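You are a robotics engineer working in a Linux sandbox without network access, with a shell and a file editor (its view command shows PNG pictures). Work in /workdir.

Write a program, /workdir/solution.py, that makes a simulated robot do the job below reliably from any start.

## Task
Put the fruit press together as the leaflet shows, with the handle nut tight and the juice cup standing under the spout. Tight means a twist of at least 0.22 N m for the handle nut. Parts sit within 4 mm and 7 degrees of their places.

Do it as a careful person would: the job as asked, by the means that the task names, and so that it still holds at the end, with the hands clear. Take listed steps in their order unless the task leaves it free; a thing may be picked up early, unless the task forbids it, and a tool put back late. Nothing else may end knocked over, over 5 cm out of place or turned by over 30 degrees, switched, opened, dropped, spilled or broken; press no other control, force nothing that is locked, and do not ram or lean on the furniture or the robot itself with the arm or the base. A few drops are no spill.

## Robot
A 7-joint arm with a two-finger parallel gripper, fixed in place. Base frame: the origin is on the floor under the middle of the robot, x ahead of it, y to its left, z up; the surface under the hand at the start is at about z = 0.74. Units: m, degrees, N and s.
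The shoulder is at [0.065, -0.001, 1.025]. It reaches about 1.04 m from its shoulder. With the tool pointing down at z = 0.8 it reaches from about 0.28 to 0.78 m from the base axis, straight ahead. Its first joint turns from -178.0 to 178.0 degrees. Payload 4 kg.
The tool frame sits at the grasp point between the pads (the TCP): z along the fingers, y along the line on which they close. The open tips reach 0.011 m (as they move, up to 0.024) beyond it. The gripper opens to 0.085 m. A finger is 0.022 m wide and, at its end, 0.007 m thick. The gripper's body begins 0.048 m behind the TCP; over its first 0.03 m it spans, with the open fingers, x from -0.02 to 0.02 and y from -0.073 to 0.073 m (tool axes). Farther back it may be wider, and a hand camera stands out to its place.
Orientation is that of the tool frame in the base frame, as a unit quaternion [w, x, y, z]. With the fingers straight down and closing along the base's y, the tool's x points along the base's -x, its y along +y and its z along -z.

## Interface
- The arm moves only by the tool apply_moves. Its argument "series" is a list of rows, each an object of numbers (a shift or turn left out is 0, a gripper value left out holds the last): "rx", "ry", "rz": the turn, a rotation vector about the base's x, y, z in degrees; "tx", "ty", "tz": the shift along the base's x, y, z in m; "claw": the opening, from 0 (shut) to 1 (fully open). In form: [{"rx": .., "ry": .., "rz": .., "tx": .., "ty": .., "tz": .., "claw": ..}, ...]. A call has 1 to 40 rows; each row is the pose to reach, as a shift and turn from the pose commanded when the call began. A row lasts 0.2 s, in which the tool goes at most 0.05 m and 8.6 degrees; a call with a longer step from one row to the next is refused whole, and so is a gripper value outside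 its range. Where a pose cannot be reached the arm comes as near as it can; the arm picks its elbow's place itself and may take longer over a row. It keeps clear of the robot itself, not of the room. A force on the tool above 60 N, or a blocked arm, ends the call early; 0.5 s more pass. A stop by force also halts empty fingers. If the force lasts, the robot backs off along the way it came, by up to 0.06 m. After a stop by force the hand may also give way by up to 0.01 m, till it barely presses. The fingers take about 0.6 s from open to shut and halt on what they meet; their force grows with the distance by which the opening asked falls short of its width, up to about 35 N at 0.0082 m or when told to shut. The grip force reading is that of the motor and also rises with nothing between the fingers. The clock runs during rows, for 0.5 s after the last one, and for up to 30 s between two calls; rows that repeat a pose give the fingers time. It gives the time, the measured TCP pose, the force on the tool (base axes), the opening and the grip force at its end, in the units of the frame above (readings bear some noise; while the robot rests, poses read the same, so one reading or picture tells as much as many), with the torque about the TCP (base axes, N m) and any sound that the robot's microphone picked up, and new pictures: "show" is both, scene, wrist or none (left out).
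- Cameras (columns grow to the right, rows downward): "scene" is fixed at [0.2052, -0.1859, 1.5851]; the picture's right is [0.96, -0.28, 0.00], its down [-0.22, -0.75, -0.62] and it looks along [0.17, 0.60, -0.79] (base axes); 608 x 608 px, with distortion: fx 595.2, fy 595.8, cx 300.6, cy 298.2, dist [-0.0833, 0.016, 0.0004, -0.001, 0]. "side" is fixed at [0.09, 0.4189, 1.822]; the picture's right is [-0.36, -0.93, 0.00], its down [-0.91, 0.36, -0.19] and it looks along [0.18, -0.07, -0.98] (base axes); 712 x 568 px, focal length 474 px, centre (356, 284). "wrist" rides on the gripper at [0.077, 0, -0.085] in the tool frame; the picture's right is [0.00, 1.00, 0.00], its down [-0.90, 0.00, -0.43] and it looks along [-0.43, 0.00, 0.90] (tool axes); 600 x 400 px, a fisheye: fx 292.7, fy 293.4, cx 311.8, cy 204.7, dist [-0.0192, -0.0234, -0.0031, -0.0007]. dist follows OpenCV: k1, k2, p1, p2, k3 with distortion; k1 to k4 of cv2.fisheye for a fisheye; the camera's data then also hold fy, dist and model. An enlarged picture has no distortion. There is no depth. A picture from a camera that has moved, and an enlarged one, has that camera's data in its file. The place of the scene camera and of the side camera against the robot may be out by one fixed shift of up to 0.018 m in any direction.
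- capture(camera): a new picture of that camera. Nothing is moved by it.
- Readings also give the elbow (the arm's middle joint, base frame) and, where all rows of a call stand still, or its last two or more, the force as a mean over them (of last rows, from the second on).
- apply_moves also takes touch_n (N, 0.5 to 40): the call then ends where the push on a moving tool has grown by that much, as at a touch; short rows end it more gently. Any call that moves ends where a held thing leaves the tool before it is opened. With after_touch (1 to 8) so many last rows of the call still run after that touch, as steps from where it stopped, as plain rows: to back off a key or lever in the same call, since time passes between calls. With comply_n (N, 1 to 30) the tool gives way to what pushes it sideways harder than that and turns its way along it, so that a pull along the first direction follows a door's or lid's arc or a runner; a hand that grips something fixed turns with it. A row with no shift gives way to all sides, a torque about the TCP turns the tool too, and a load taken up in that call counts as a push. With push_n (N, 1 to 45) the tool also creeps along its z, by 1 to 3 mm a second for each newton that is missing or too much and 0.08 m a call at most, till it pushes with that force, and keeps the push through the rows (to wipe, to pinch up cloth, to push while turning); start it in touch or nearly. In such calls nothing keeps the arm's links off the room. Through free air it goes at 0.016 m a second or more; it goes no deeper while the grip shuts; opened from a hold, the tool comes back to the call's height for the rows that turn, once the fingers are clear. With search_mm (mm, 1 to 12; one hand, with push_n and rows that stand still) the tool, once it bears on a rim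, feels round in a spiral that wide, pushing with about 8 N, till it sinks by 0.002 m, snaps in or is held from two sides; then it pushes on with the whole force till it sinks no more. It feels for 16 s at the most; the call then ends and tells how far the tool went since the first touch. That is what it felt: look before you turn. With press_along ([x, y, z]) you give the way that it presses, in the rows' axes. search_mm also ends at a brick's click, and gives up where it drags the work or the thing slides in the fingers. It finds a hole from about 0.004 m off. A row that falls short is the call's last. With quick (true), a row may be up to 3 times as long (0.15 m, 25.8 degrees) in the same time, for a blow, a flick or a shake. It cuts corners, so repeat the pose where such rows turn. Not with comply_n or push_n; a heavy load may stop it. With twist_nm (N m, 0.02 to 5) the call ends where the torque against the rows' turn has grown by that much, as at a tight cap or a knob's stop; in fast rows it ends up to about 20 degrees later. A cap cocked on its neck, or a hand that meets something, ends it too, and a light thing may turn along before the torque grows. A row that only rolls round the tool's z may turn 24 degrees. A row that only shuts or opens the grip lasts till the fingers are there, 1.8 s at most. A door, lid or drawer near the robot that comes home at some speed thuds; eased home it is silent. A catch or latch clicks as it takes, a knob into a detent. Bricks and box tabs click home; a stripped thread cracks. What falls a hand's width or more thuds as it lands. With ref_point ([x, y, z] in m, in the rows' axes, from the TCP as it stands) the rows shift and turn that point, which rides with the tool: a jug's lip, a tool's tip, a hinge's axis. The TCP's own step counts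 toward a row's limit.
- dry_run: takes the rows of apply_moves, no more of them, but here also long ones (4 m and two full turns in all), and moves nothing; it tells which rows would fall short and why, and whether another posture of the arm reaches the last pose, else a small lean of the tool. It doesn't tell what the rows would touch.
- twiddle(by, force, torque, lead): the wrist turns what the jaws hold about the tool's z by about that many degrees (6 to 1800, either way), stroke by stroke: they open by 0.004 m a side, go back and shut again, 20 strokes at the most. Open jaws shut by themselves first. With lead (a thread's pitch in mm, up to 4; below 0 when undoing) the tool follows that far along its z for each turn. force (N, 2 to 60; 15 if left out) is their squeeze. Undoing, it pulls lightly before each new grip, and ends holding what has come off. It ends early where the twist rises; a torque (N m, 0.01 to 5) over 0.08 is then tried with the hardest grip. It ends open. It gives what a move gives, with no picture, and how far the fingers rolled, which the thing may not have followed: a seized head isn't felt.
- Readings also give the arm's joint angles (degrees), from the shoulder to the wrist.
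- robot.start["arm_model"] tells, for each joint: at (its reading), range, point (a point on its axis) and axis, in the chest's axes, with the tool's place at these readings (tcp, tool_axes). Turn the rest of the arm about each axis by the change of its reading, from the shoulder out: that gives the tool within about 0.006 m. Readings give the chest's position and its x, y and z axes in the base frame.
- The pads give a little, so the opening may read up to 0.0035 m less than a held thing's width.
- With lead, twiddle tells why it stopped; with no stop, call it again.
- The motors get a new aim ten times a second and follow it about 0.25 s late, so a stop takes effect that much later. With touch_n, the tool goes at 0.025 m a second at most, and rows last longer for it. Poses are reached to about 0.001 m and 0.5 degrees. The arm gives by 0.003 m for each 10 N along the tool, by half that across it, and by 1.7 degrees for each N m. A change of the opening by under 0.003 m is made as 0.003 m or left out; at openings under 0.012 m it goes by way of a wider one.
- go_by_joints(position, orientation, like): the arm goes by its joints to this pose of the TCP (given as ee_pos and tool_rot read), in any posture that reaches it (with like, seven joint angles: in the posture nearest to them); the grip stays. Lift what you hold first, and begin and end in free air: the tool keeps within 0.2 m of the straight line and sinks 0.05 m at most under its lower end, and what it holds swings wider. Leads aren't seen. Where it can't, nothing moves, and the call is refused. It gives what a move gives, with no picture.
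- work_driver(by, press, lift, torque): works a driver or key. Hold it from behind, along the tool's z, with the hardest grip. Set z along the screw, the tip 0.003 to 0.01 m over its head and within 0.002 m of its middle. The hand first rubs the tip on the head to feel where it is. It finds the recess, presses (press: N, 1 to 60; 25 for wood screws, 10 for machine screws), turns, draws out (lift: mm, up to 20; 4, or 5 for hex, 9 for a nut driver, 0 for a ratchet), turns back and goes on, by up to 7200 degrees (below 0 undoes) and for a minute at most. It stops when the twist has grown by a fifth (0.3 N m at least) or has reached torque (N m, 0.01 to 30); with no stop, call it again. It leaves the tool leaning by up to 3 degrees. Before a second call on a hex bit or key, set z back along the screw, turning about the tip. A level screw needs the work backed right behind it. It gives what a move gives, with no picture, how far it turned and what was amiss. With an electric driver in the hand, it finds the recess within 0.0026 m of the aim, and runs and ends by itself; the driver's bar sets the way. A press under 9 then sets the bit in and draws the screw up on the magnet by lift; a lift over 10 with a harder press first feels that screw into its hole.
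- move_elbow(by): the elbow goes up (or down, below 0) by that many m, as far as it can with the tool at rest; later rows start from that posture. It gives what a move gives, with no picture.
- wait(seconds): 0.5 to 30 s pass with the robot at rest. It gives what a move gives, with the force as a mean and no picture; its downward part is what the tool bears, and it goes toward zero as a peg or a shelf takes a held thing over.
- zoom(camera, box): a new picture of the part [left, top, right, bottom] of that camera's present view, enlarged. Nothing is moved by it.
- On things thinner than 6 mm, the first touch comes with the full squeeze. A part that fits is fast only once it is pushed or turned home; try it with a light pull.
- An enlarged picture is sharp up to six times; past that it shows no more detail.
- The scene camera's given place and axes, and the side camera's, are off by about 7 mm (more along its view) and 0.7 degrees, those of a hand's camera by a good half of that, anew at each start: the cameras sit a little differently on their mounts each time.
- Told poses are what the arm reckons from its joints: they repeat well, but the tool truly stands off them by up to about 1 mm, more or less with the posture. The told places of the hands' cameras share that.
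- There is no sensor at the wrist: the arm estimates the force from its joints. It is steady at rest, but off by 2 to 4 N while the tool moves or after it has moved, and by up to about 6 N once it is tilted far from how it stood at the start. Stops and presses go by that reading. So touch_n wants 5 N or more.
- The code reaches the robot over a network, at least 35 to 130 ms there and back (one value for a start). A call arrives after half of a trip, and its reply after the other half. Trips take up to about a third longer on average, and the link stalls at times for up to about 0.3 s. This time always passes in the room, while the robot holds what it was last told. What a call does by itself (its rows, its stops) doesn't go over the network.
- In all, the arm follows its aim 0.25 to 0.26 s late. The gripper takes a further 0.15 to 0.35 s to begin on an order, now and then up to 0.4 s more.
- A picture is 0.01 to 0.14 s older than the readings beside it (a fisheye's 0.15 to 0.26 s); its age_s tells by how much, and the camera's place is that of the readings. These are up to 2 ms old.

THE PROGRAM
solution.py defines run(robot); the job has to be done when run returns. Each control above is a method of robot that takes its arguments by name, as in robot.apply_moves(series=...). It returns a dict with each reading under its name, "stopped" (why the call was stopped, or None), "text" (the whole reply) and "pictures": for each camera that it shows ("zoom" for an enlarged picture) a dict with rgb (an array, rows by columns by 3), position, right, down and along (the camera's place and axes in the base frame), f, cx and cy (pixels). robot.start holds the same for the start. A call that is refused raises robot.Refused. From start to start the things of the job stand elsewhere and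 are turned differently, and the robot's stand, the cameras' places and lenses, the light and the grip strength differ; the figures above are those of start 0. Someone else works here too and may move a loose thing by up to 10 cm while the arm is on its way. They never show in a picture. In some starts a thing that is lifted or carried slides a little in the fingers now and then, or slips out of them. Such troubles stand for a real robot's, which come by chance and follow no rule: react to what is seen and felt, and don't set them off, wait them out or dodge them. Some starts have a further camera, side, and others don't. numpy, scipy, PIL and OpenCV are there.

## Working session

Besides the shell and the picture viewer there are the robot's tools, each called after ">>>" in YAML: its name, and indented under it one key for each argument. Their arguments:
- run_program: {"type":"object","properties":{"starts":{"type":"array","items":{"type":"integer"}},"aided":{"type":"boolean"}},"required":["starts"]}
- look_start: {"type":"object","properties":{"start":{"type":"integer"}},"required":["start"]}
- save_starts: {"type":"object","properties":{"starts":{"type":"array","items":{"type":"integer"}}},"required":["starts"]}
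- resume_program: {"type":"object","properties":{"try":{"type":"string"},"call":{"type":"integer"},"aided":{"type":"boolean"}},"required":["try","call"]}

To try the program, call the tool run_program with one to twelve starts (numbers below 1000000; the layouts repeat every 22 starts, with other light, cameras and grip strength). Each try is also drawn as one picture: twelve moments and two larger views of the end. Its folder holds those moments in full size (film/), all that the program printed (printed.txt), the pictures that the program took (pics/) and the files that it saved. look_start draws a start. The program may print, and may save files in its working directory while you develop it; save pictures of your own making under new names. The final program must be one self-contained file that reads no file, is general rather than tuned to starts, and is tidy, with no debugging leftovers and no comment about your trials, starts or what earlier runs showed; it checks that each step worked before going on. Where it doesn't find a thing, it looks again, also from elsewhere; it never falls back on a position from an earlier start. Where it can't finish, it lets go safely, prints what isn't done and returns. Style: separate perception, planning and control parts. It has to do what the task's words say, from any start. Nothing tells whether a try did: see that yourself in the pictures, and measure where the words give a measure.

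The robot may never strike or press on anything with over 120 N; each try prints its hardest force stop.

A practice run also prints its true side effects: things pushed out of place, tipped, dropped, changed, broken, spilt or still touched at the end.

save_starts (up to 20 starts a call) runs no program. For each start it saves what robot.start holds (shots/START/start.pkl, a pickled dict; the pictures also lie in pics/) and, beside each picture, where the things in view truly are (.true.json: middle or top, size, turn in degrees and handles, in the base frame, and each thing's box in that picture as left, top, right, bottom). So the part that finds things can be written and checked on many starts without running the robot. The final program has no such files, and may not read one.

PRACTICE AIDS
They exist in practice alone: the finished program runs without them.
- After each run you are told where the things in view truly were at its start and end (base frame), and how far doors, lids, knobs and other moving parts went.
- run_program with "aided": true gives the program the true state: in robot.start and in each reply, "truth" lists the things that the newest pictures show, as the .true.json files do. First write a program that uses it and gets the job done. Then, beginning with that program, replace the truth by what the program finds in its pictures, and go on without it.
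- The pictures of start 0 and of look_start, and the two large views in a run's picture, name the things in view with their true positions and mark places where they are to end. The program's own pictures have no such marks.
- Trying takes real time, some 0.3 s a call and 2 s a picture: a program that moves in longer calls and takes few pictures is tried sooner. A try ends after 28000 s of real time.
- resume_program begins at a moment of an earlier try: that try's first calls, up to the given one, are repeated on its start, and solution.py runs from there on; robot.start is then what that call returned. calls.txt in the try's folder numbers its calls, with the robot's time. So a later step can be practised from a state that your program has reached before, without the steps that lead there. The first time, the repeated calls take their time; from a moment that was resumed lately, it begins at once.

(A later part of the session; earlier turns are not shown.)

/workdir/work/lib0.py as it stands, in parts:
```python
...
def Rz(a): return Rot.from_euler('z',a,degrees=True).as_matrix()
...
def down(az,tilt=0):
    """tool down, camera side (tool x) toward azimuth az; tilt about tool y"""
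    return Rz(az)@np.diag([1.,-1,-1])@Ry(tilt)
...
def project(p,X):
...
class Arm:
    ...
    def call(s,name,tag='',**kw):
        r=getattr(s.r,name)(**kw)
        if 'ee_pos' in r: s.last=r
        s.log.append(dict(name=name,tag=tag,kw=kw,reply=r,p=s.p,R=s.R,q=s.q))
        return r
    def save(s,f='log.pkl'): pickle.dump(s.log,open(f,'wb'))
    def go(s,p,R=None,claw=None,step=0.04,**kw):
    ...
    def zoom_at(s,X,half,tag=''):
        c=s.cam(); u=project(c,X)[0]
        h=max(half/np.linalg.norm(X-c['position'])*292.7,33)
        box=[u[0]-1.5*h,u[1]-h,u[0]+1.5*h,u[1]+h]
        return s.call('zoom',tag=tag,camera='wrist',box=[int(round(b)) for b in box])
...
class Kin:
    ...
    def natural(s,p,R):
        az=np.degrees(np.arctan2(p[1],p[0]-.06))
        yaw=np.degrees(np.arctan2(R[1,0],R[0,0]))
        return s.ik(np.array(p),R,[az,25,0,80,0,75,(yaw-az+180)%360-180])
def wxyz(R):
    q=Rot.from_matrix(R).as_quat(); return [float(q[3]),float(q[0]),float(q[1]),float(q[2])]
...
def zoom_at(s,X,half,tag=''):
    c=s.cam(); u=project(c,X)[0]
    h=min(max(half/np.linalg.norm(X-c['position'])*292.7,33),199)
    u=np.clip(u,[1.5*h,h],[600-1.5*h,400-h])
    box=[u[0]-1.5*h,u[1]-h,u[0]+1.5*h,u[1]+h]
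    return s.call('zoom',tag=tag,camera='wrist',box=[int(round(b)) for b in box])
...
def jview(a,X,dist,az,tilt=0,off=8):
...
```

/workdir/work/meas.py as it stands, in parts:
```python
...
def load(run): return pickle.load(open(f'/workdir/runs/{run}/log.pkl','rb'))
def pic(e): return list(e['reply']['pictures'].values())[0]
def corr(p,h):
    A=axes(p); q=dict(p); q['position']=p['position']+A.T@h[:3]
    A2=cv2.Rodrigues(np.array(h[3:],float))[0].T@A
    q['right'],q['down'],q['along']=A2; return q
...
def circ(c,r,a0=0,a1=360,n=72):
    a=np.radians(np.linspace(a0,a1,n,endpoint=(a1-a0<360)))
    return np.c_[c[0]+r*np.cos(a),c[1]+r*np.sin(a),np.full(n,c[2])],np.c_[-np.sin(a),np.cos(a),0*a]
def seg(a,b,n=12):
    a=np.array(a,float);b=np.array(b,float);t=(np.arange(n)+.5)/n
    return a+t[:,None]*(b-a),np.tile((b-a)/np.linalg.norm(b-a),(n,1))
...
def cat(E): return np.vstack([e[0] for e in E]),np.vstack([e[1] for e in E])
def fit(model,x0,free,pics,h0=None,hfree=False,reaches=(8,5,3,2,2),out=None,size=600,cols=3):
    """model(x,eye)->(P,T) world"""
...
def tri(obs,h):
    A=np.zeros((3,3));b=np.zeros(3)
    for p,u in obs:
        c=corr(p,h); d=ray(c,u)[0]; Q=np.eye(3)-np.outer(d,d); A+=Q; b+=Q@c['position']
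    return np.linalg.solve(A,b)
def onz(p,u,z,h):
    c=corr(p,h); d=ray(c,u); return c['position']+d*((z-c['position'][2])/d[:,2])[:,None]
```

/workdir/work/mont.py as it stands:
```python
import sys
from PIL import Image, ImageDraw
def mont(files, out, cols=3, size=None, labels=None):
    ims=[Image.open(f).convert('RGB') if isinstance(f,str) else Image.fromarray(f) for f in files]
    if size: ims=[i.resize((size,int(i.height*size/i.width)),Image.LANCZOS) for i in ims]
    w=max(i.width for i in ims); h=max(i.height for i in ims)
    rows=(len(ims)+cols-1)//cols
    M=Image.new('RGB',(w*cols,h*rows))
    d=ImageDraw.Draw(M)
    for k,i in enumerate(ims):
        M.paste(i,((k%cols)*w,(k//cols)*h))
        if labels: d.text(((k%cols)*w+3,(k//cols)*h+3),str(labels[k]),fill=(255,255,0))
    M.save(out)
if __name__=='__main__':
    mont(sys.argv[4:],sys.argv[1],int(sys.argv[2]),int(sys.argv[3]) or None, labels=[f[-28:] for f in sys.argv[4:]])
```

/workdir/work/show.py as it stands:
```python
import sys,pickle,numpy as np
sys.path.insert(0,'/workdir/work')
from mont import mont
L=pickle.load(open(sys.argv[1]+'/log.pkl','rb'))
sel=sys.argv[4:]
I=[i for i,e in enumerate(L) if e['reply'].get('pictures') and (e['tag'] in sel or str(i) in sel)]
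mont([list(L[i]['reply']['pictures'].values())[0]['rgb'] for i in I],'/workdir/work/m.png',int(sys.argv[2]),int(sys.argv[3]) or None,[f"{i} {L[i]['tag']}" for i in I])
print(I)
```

View /workdir/work/m.png

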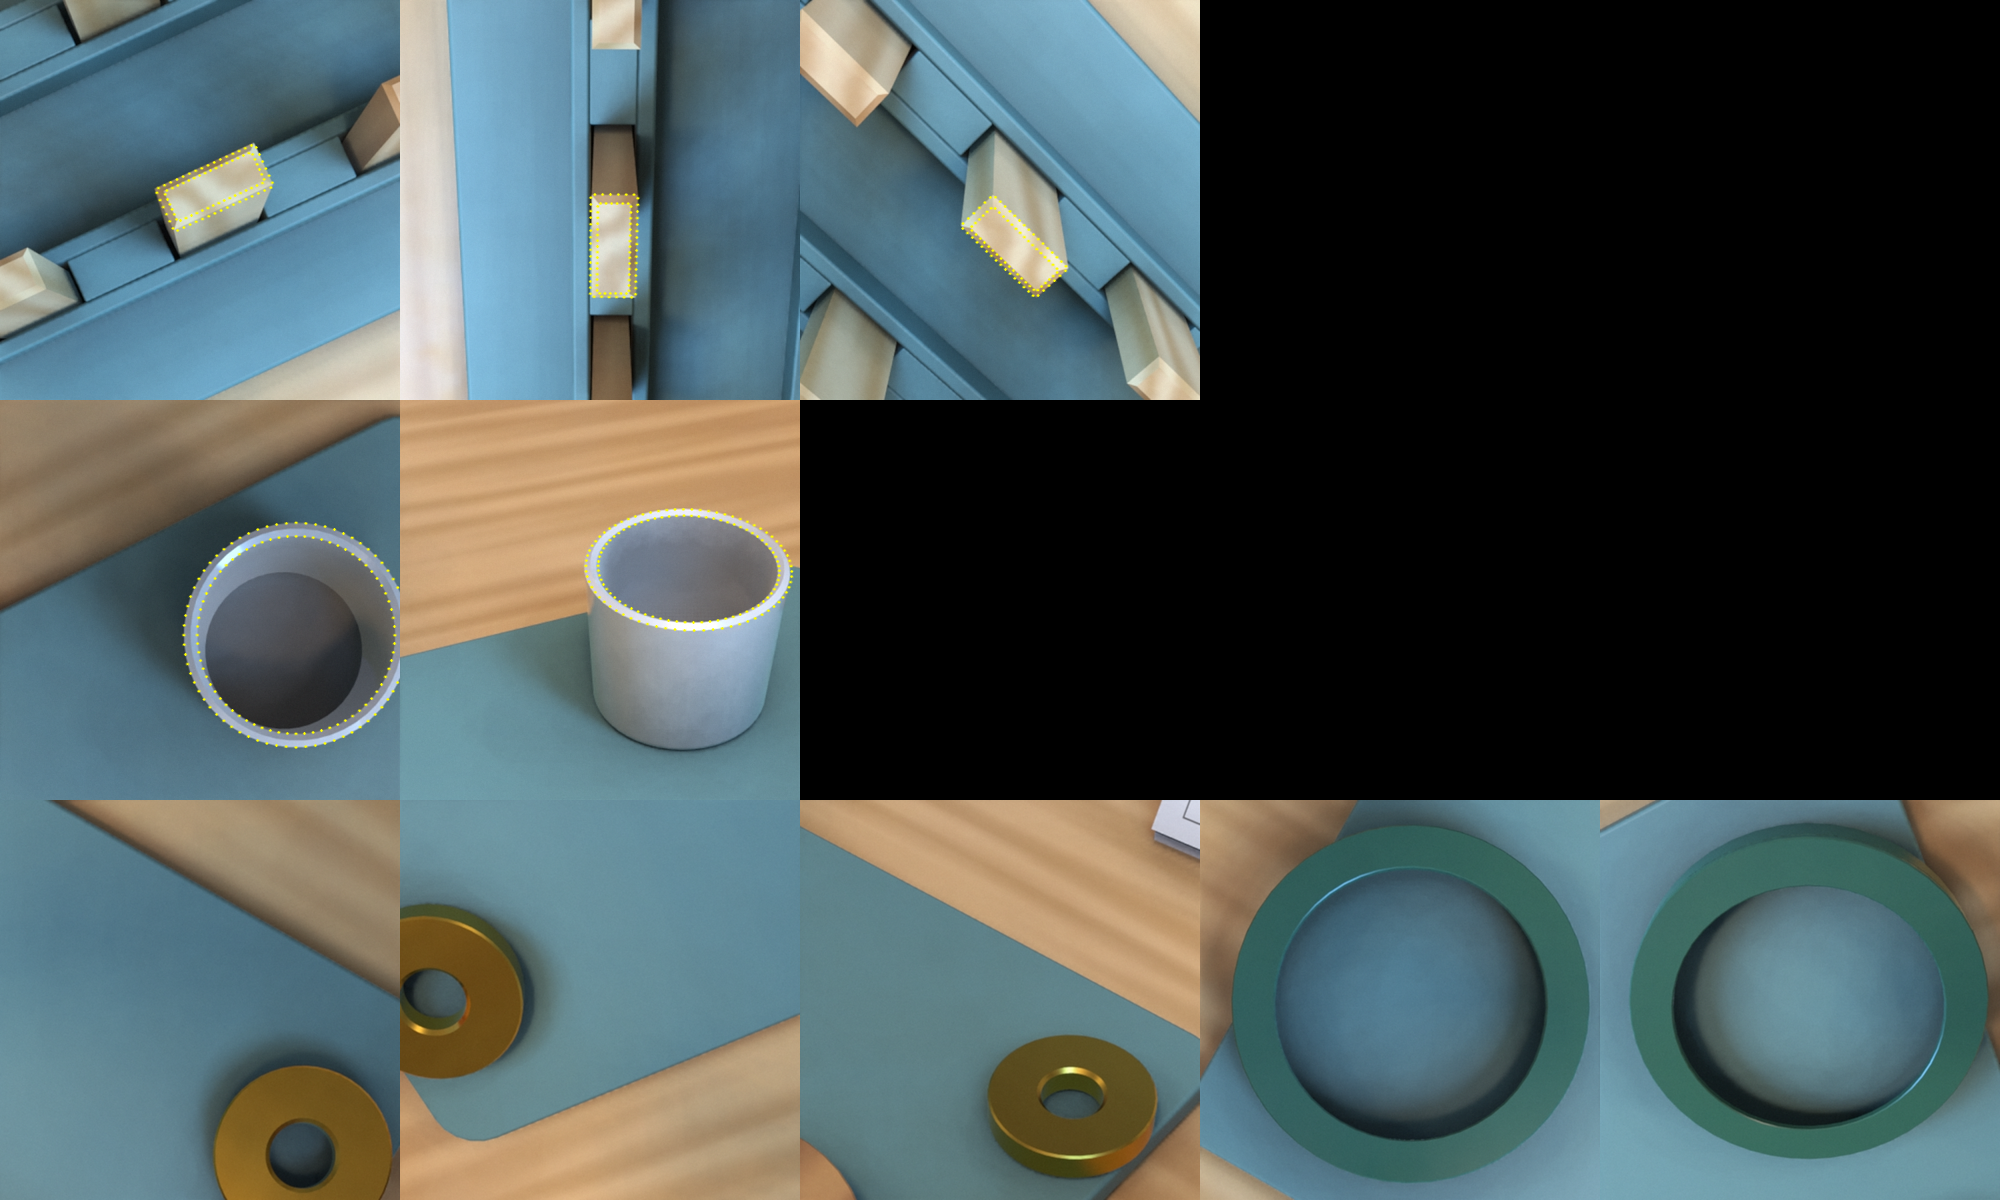

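```bash
cd /workdir
cat >> work/lib0.py <<'EOF'
def tip(g): return 0.011+np.sqrt(.0575**2-(.037-(.0854-g)/2)**2)-.044
def joints_to(a,p,R):
    k=Kin(a.r.start); q,e=k.natural(p,R)
    a.call('go_by_joints',position=[float(x) for x in p],orientation=wxyz(R),like=[float(x) for x in q]); a.call('wait',seconds=0.5)
def grip(a,gap): return a.call('apply_moves',series=[dict(claw=float(gap/0.085))]*3)
def szoom(a,X,half,tag,cam='scene'):
    c=a.r.start['pictures'][cam]; u=project(c,X)[0]; h=max(half/np.linalg.norm(X-c['position'])*c['f'],50)
    u=np.clip(u,[h,h],np.array(c['rgb'].shape[1::-1])-h)
    return a.call('zoom',tag=tag,camera=cam,box=[int(round(b)) for b in [u[0]-h,u[1]-h,u[0]+h,u[1]+h]])
def st(a,msg=''):
    r=a.last; print(msg,a.p,r['contact_force'],r.get('moment'),r['finger_gap'],r['gripper_force'],r['stopped'],'t',r['time_s'])
EOF
cat > solution.py <<'EOF'
import sys, os, time
sys.path.insert(0,'/workdir/work')
from lib0 import *
def run(robot):
    a=Arm(robot)
    t0=time.time()
    try:
        cam=robot.start['pictures']['scene']['position']
        joints_to(a,[0.42,0.3,1.1],down(90))
        X=np.array([0.715,0.385,0.76])
        for az,tilt,d in ((20,25,.28),(25,45,.3),(90,0,.24),(-40,20,.28)):
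            if jview(a,X,d,az,tilt): a.zoom_at(X,.08,'nut')
        joints_to(a,[0.42,0.3,1.1],down(90))
        p=np.array([0.30,0.42,1.05]); v=cam-p; az=np.degrees(np.arctan2(v[1],v[0])); el=np.degrees(np.arcsin(v[2]/np.linalg.norm(v)))
        R=down(az,el); joints_to(a,p,R)
        for g in (.085,.047,.01):
            grip(a,g); st(a,'g'); szoom(a,p-R[:,2]*.055,.11,'hand'); a.call('zoom',tag='fingers',camera='wrist',box=[150,100,450,400])
        R=R@Rz(90); joints_to(a,p,R); szoom(a,p-R[:,2]*.06,.12,'hand')
        # palm depth
        S=np.array([.46208,.46331,.938])
        grip(a,.028)
        joints_to(a,S+[0,0,.06],down(135))
        r=a.go(S+[0,0,-.08],step=.005,touch_n=6); st(a,'palm'); print(r['text'])
        a.go(S+[0,0,.06])
        # hoop
        H=np.array([.1017,.645,.748]); az=85; R=down(az,0); G=H+R[:,1]*.0552
        joints_to(a,G+[0,0,.2],R); grip(a,.04)
        a.go(G+[0,0,.003+tip(.015)]); grip(a,0); st(a,'hoop')
        a.go(G+[0,0,.25]); a.call('wait',seconds=.5); st(a,'lift'); a.call('capture',camera='wrist',tag='held')
        R=down(az,0); R=Rot.from_rotvec(np.radians(95)*np.array([0,1.,0])).as_matrix()@R
        a.go([0.05,.55,1.15],R); a.call('wait',seconds=.5); st(a,'show')
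        szoom(a,a.p-a.R[:,1]*.055,.08,'under')
    finally:
        a.save(); print(time.time()-t0)
EOF
```

```text
(no output)
```

>>> run_program:
  starts: [2]

```text
start 2: the program ran to its end; ended at 71 s after 41 calls; force stops 0; side effects: press hoop is still touched; picture: runs/006_start2/film.png
truly, at the start (base frame, m): press base middle [0.437, 0.44, 0.839], turned -45.0 degrees; socket ring middle [0.236, 0.786, 0.756], turned -44.0 degrees; top hoop middle [0.101, 0.645, 0.756], turned 36.0 degrees; stave middle [0.466, 0.208, 0.785], turned -45.0 degrees; stave middle [0.505, 0.169, 0.785], turned -45.0 degrees; stave middle [0.543, 0.13, 0.785], turned -45.0 degrees; stave middle [0.582, 0.091, 0.785], turned -45.0 degrees; stave middle [0.62, 0.051, 0.785], turned -45.0 degrees; stave middle [0.512, 0.254, 0.785], turned -45.0 degrees; stave middle [0.551, 0.215, 0.785], turned -45.0 degrees; stave middle [0.589, 0.175, 0.785], turned -45.0 degrees; stave middle [0.628, 0.136, 0.785], turned -45.0 degrees; stave middle [0.667, 0.097, 0.785], turned -45.0 degrees; drain disc middle [0.225, 0.482, 0.76], turned 46.0 degrees; pressing plate middle [0.3, 0.578, 0.762], turned 135.0 degrees; spacer block middle [0.612, 0.323, 0.756], turned 151.0 degrees
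truly, at the end (base frame, m): press base middle [0.397, 0.398, 0.839], turned -44.0 degrees; socket ring middle [0.236, 0.786, 0.756], turned -44.0 degrees; top hoop middle [0.037, 0.556, 1.206], turned 97.0 degrees; stave middle [0.466, 0.208, 0.785], turned -45.0 degrees; stave middle [0.505, 0.169, 0.785], turned -45.0 degrees; stave middle [0.543, 0.13, 0.785], turned -45.0 degrees; stave middle [0.582, 0.091, 0.785], turned -45.0 degrees; stave middle [0.62, 0.051, 0.785], turned -45.0 degrees; stave middle [0.512, 0.254, 0.785], turned -45.0 degrees; stave middle [0.551, 0.215, 0.785], turned -45.0 degrees; stave middle [0.589, 0.175, 0.785], turned -45.0 degrees; stave middle [0.628, 0.136, 0.785], turned -45.0 degrees; stave middle [0.667, 0.097, 0.785], turned -45.0 degrees; drain disc middle [0.225, 0.482, 0.76], turned 46.0 degrees; pressing plate middle [0.3, 0.578, 0.762], turned 135.0 degrees; spacer block middle [0.612, 0.323, 0.756], turned 151.0 degrees
skip [0.715 0.385 0.76 ] 90 0 0.2730152725385444 [ 26.59836523  88.48899444  16.37330415   2.         -19.51895183
 117.          50.96329642]
skip [0.715 0.385 0.76 ] -40 20 0.1146688196707012 [ 40.58481853  77.82588768  27.64323487   2.          -8.0845133
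 108.87018334 -78.59581395]
g [0.3003 0.4201 1.0496] [0.8, -1.3, 0.4] [0.01, -0.06, -0.13] 0.0851 0.0 None t 29.5
g [0.3003 0.4201 1.0496] [0.7, -1.3, 0.4] [0.0, -0.06, -0.13] 0.0472 0.0 None t 31.1
g [0.3003 0.4201 1.0496] [0.8, -1.3, 0.4] [0.01, -0.05, -0.13] 0.0101 0.0 None t 33.0
palm [0.4649 0.4655 0.8903] [-1.3, 1.2, -0.6] [-0.17, -0.15, -0.02] 0.0281 0.2 stopped in row 6: the force on the tool changed by as much as was asked; the commanded pose now lies on the row's line, as far along as the tool got t 51.8
time_s: 51.8
ee_pos: [0.4649, 0.4655, 0.8903]
tool_rot: [-0.002, 0.384, 0.923, -0.003]
contact_force: [-1.3, 1.2, -0.6]
moment: [-0.17, -0.15, -0.02]
finger_gap: 0.0281
gripper_force: 0.2
joint angles: [48.8, 49.5, -0.1, 58.6, -0.1, 72.2, 86.0]
elbow: [0.275, 0.237, 1.2981]
joints allow a turn about the tool's z of: [290.0, -100.0]
chest position: [0.0001, 0.0001, 1.0247]
chest axes: [[1.0, 0.0, 0.0], [0.0, 1.0, 0.0], [0.0, 0.0, 1.0]]
stopped in row 6: the force on the tool changed by as much as was asked; the commanded pose now lies on the row's line, as far along as the tool got
hoop [0.1568 0.6404 0.7756] [-1.1, 0.3, 0.4] [-0.07, -0.25, 0.06] 0.016 23.8 None t 64.0
lift [0.1567 0.64   0.9976] [-1.0, 0.7, -0.7] [-0.18, -0.25, -0.03] 0.016 23.7 None t 66.8
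show [0.0504 0.5508 1.1501] [0.2, 1.5, 0.6] [0.0, -0.34, 0.4] 0.0157 23.8 None t 71.2
75.57810854911804
```

```bash
cd /workdir; python3 work/show.py runs/006_start2 4 480 nut hand fingers held under
```

```text
[4, 7, 13, 14, 16, 17, 19, 20, 23, 37, 40]
```

View /workdir/work/m.png

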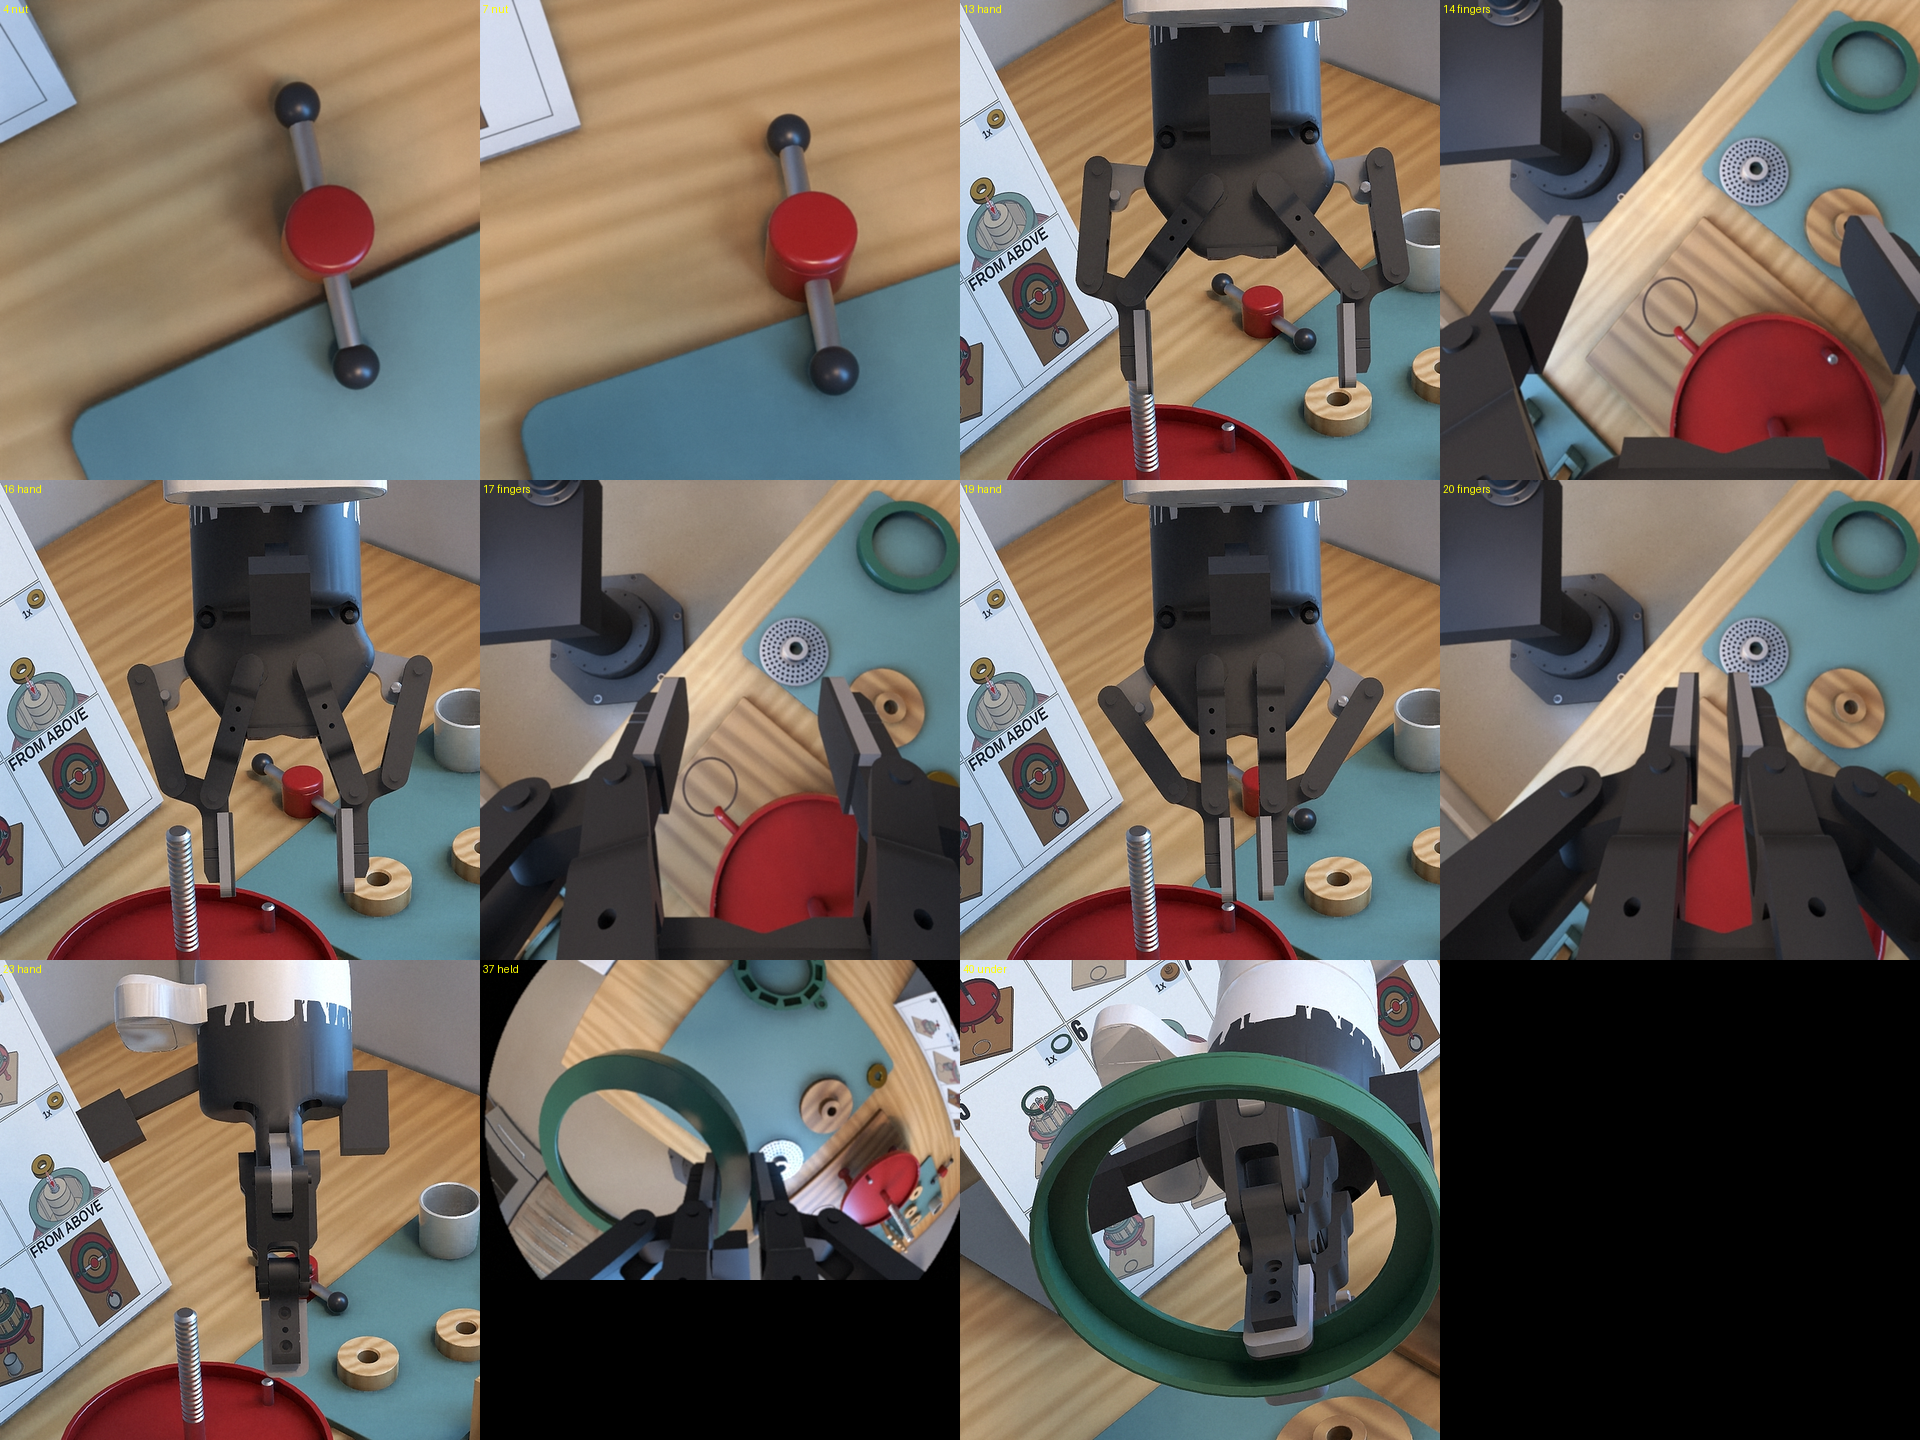

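```bash
cd /workdir/work; cat > m4.py <<'EOF'
from meas import *
L=load('006_start2'); x,h=pickle.load(open('base2.pkl','rb'))
for i,e in enumerate(L):
    if i>20 and e['name']!='zoom' and 'ee_pos' in e['reply']: r=e['reply']; print(i,e['name'],r['time_s'],r['ee_pos'],r['contact_force'],r['finger_gap'],r['stopped'] and r['stopped'][:40])
print(onz(pic(L[14]),((1775-1440)*1.25,415*1.25),.8225,h))
EOF
python3 m4.py; python3 mont.py m.png 4 400 ../runs/006_start2/film/0[4-9]* ../runs/006_start2/film/1*
```

```text
21 go_by_joints 38.5 [0.2998, 0.4201, 1.0499] [-0.3, 0.7, 0.7] 0.0101 None
22 wait 39.5 [0.2998, 0.4201, 1.0499] [-0.4, 0.7, 0.7] 0.0101 None
24 apply_moves 41.3 [0.2998, 0.4201, 1.0499] [-0.4, 0.7, 0.7] 0.0281 None
25 go_by_joints 44.5 [0.4618, 0.4637, 0.9982] [-1.0, 0.7, 0.5] 0.0281 None
26 wait 45.6 [0.4618, 0.4635, 0.9985] [-1.0, 0.7, 0.6] 0.0281 None
27 apply_moves 50.1 [0.4621, 0.4631, 0.9008] [0.0, 0.8, 0.4] 0.0281 None
28 apply_moves 51.8 [0.4649, 0.4655, 0.8903] [-1.3, 1.2, -0.6] 0.0281 stopped in row 6: the force on the tool 
29 apply_moves 53.0 [0.4618, 0.4629, 0.9977] [-0.6, 0.5, -1.3] 0.0281 None
30 go_by_joints 57.8 [0.1565, 0.6398, 0.9483] [0.4, -0.2, 0.2] 0.0281 None
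31 wait 58.9 [0.1566, 0.6398, 0.9483] [0.4, -0.2, 0.3] 0.0281 None
32 apply_moves 60.2 [0.1566, 0.6398, 0.9483] [0.4, -0.2, 0.2] 0.04 None
33 apply_moves 62.0 [0.1569, 0.6403, 0.7744] [-1.0, 0.8, -0.1] 0.04 None
34 apply_moves 64.0 [0.1568, 0.6404, 0.7756] [-1.1, 0.3, 0.4] 0.016 None
35 apply_moves 65.7 [0.1566, 0.6398, 0.9976] [-1.2, 0.3, -2.9] 0.016 None
36 wait 66.8 [0.1567, 0.64, 0.9976] [-1.0, 0.7, -0.7] 0.016 None
38 apply_moves 70.1 [0.0505, 0.5508, 1.1502] [0.1, 1.6, 0.6] 0.016 None
39 wait 71.2 [0.0504, 0.5508, 1.1501] [0.2, 1.5, 0.6] 0.0157 None
[[0.44976434 0.46388146 0.8225    ]]
```

View /workdir/work/m.png

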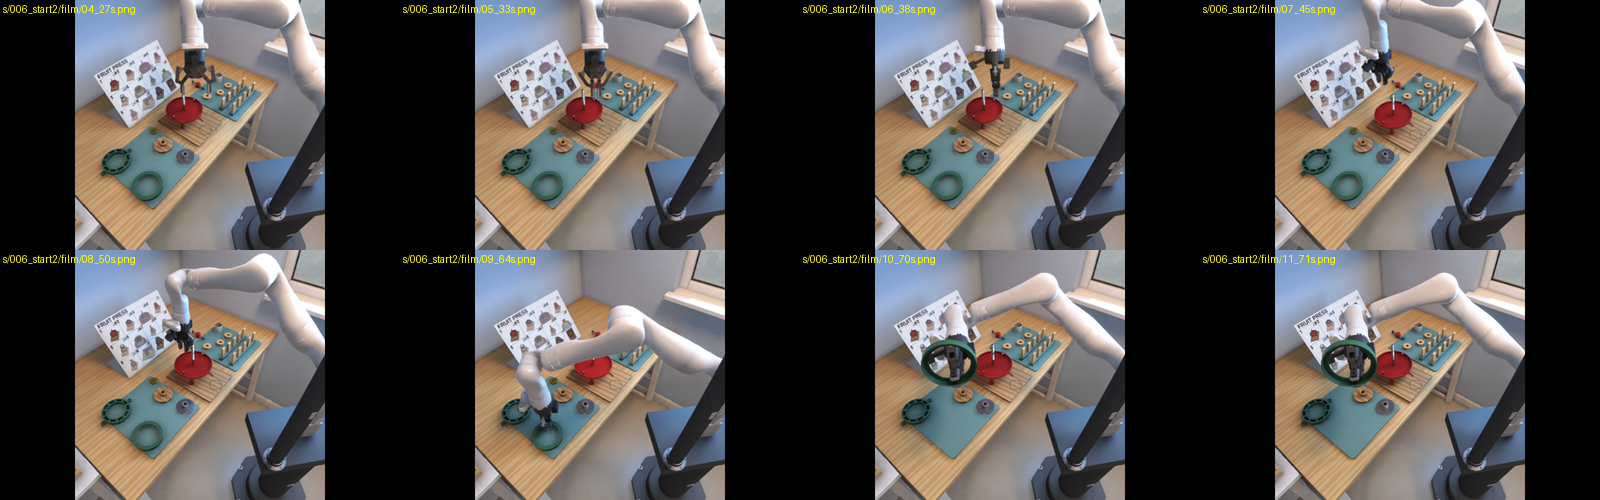

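```bash
cd /workdir/work
cat > m5.py <<'EOF'
from meas import *
L=load('006_start2'); L5=load('005_start2'); x,h=pickle.load(open('base2.pkl','rb'))
def C(x): return np.array([x['x'],x['y']])
def AZ(x,eye): return np.degrees(np.arctan2(eye[1]-x['y'],eye[0]-x['x']))
P=[pic(L[4]),pic(L[7])]
c=tri([(P[0],(412,286)),(P[1],(417,290))],h); b1=tri([(P[0],(372,131)),(P[1],(385,170))],h); b2=tri([(P[0],(444,458)),(P[1],(442,462))],h); print(c,b1,b2,np.linalg.norm(b1-b2))
def ball(c,r,eye,n=24):
    d=eye-c; d/=np.linalg.norm(d); u=np.cross(d,[0,1,0]); u/=np.linalg.norm(u); v=np.cross(d,u); a=np.linspace(0,2*np.pi,n,endpoint=False)[:,None]
    return c+r*(np.cos(a)*u+np.sin(a)*v),-np.sin(a)*u+np.cos(a)*v
def nut(x,eye):
    c=C(x); az=AZ(x,eye); u=np.array([np.cos(x['a']),np.sin(x['a']),0]); o=np.r_[c,x['zb']]
    E=[circ([*c,x['z']],x['r'],az+90,az+270,40),circ([*c,.7405],x['r'],az-80,az+80,30)]
    for s in(1,-1):
        E.append(ball(o+s*u*x['l'],x['rb'],eye))
        n=np.cross(u,eye-o); n/=np.linalg.norm(n)
        for t in(1,-1): E.append(seg(o+s*u*.02+t*n*x['rr'],o+s*u*.036+t*n*x['rr']))
    return cat(E)
y=dict(x=c[0],y=c[1],z=c[2],r=.014,a=np.arctan2(*(b1-b2)[1::-1]),zb=(b1[2]+b2[2])/2,l=np.linalg.norm(b1-b2)/2,rb=.007,rr=.004)
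fit(nut,y,list(y),P,h,reaches=(8,6,4,3,2),out='m1.png',size=480,cols=4)
P=[pic(e) for e in L5 if e['tag']=='washer']
c=tri([(P[0],(452,530)),(P[1],(52,297)),(P[2],(408,437))],h)
def washer(x,eye):
    c=C(x); az=AZ(x,eye); return cat([circ([*c,x['z']],x['ro'],az+90,az+270),circ([*c,x['z']],x['rc'],n=30),circ([*c,x['z2']],x['ri'],n=30),circ([*c,.7485],x['ro'],az-70,az+70,30)])
y=dict(x=c[0],y=c[1],z=c[2],z2=c[2]-.001,ro=.02,ri=.008,rc=.009)
fit(washer,y,list(y),P,h,reaches=(8,6,4,3,2),out='m2.png',size=480,cols=4)
# gripper orthographic pictures
def ortho(e,plane,hs):
    p=corr(pic(e),hs); g=np.arange(-.12,.12,.0004); zz=np.arange(-.2,.04,.0004); A,Z=np.meshgrid(g,zz)
    X=np.stack([A*(plane==0),A*(plane==1),Z],-1).reshape(-1,3)@e['R'].T+e['p']
    u=project(p,X).reshape(*A.shape,2).astype('f4'); return cv2.remap(p['rgb'],u[...,0],u[...,1],cv2.INTER_CUBIC)
I=[]
for i,pl in((13,1),(19,1),(23,0)):
    im=ortho(L[i],pl,np.zeros(6)); im=(255*(im/255.)**.7).astype('u1')
    for k in range(0,600,50):
        cv2.line(im,(k,0),(k,599),(0,255,255) if k==300 else (0,160,0),1); cv2.line(im,(0,k),(599,k),(0,255,255) if k==500 else (0,160,0),1)
    I.append(im)
mont(I,'m3.png',3)
from PIL import Image
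M=Image.new('RGB',(1920,1080)); M.paste(Image.open('m1.png'),(0,0)); M.paste(Image.open('m2.png').crop((480,0,1440,480)),(960,0)); M.paste(Image.open('m3.png'),(0,480)); M.save('m.png')
EOF
python3 m5.py
```

```text
[0.7320686  0.36087978 0.76423889] [0.77202    0.38677956 0.75300463] [0.69063395 0.33523328 0.75813943] 0.09647318453453688
med 0.32 {'x': 731.35, 'y': 360.99, 'z': 766.54, 'r': 15.38, 'a': 577.86, 'zb': 754.18, 'l': 47.24, 'rb': 8.25, 'rr': 4.43} 
med 0.42 {'x': 396.52, 'y': 624.47, 'z': 755.38, 'z2': 754.92, 'ro': 21.04, 'ri': 7.77, 'rc': 7.74} 
```

View /workdir/work/m.png

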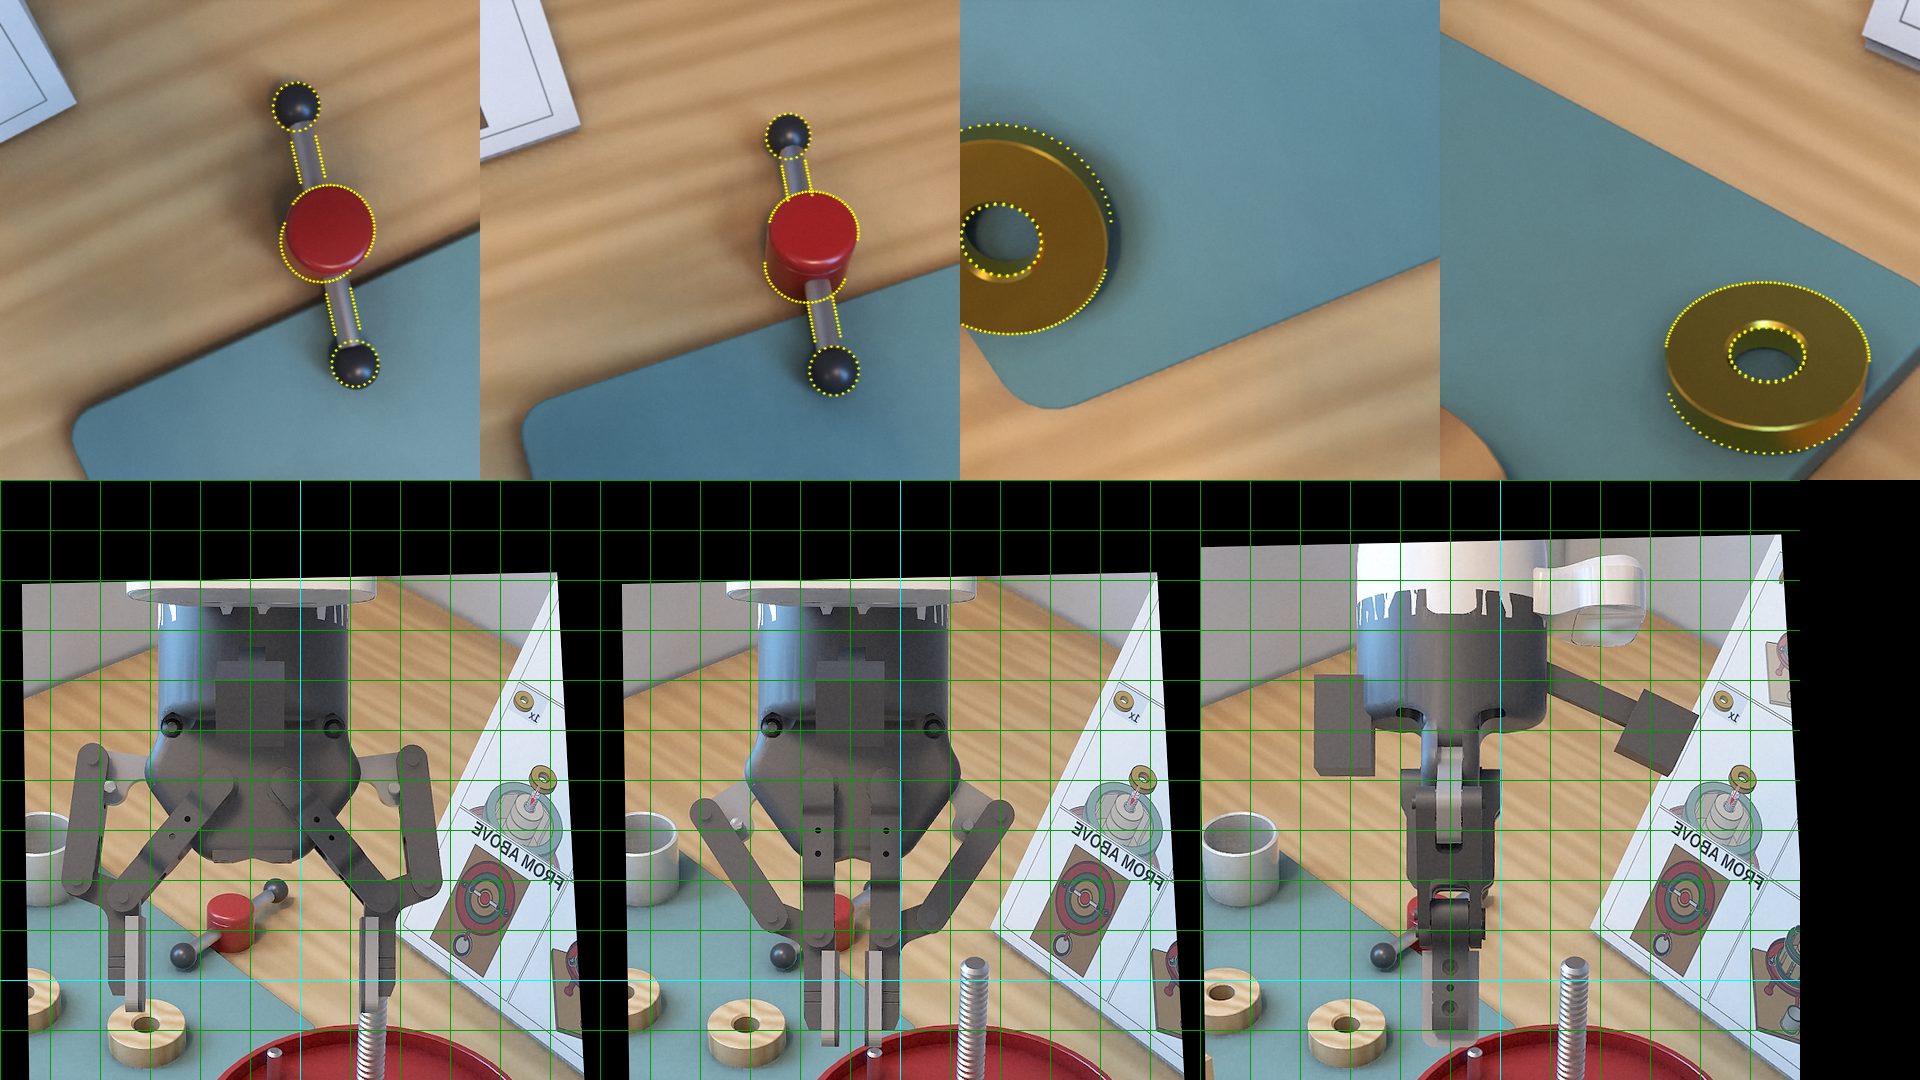

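```bash
cd /workdir/work
cat > m6.py <<'EOF'
from meas import *
s=pickle.load(open('../shots/0/start.pkl','rb')); sc=s['pictures']['scene']; sd=s['pictures']['side']
def und(p,u):
    if 'dist' not in p: return u
    K=np.array([[p['f'],0,p['cx']],[0,p['fy'],p['cy']],[0,0,1]]); return cv2.undistortPoints(np.array([[u]],float),K,np.array(p['dist']),P=K)[0,0]
Q=[tri([(sc,und(sc,a)),(sd,b)],np.zeros(6)) for a,b in(((297,52),(48,251)),((501,122),(179,66)),((436,277),(266,170)),((260,194),(174,310)))]
print(np.round(Q,3),np.linalg.norm(Q[0]-Q[1]),np.linalg.norm(Q[0]-Q[3]),np.linalg.norm((Q[0]-Q[3])[:2]))
L=load('005_start2'); x,h=pickle.load(open('base2.pkl','rb'))
P=[pic(L[i]) for i in (47,50,53)]
print(tri([(P[0],(118,452)),(P[1],(286,186))],h), tri([(P[1],(286,186)),(P[2],(289,184))],h),tri([(P[1],(358,186)),(P[2],(289,184))],h),tri([(P[1],(286,470)),(P[2],(405,297))],h))
# table-aligned mosaics of the side pictures
I=[]
for i in range(20):
    s=pickle.load(open(f'../shots/{i}/start.pkl','rb')); p=s['pictures']['side']
    U,V=np.meshgrid(np.arange(-.62,.62,.0025),np.arange(1.0,.3,-.0025)); X=np.stack([(U+V)*.7071,(V-U)*.7071,0*U+.755],-1)
    u=project(p,X.reshape(-1,3)).reshape(*U.shape,2).astype('f4'); im=cv2.remap(p['rgb'],u[...,0],u[...,1],cv2.INTER_LINEAR)
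    d=np.hypot(X[...,0]-.06,X[...,1]); im[np.abs(d-.73)<.0015]=(255,0,255); im[np.abs(d-.85)<.0015]=(255,0,0); I.append(im)
mont(I,'m.png',4,labels=list(range(20)))
EOF
python3 m6.py
```

```text
[[0.499 0.861 0.985]
 [0.757 0.523 1.004]
 [0.645 0.444 0.722]
 [0.384 0.759 0.729]] 0.42481995085505836 0.2986424877850466 0.15343553337760688
[0.47480864 0.18715602 0.8458533 ] [0.50607587 0.16600058 0.70353133] [0.5129792  0.17227271 0.68865319] [0.50079787 0.1558111  0.83968207]
```

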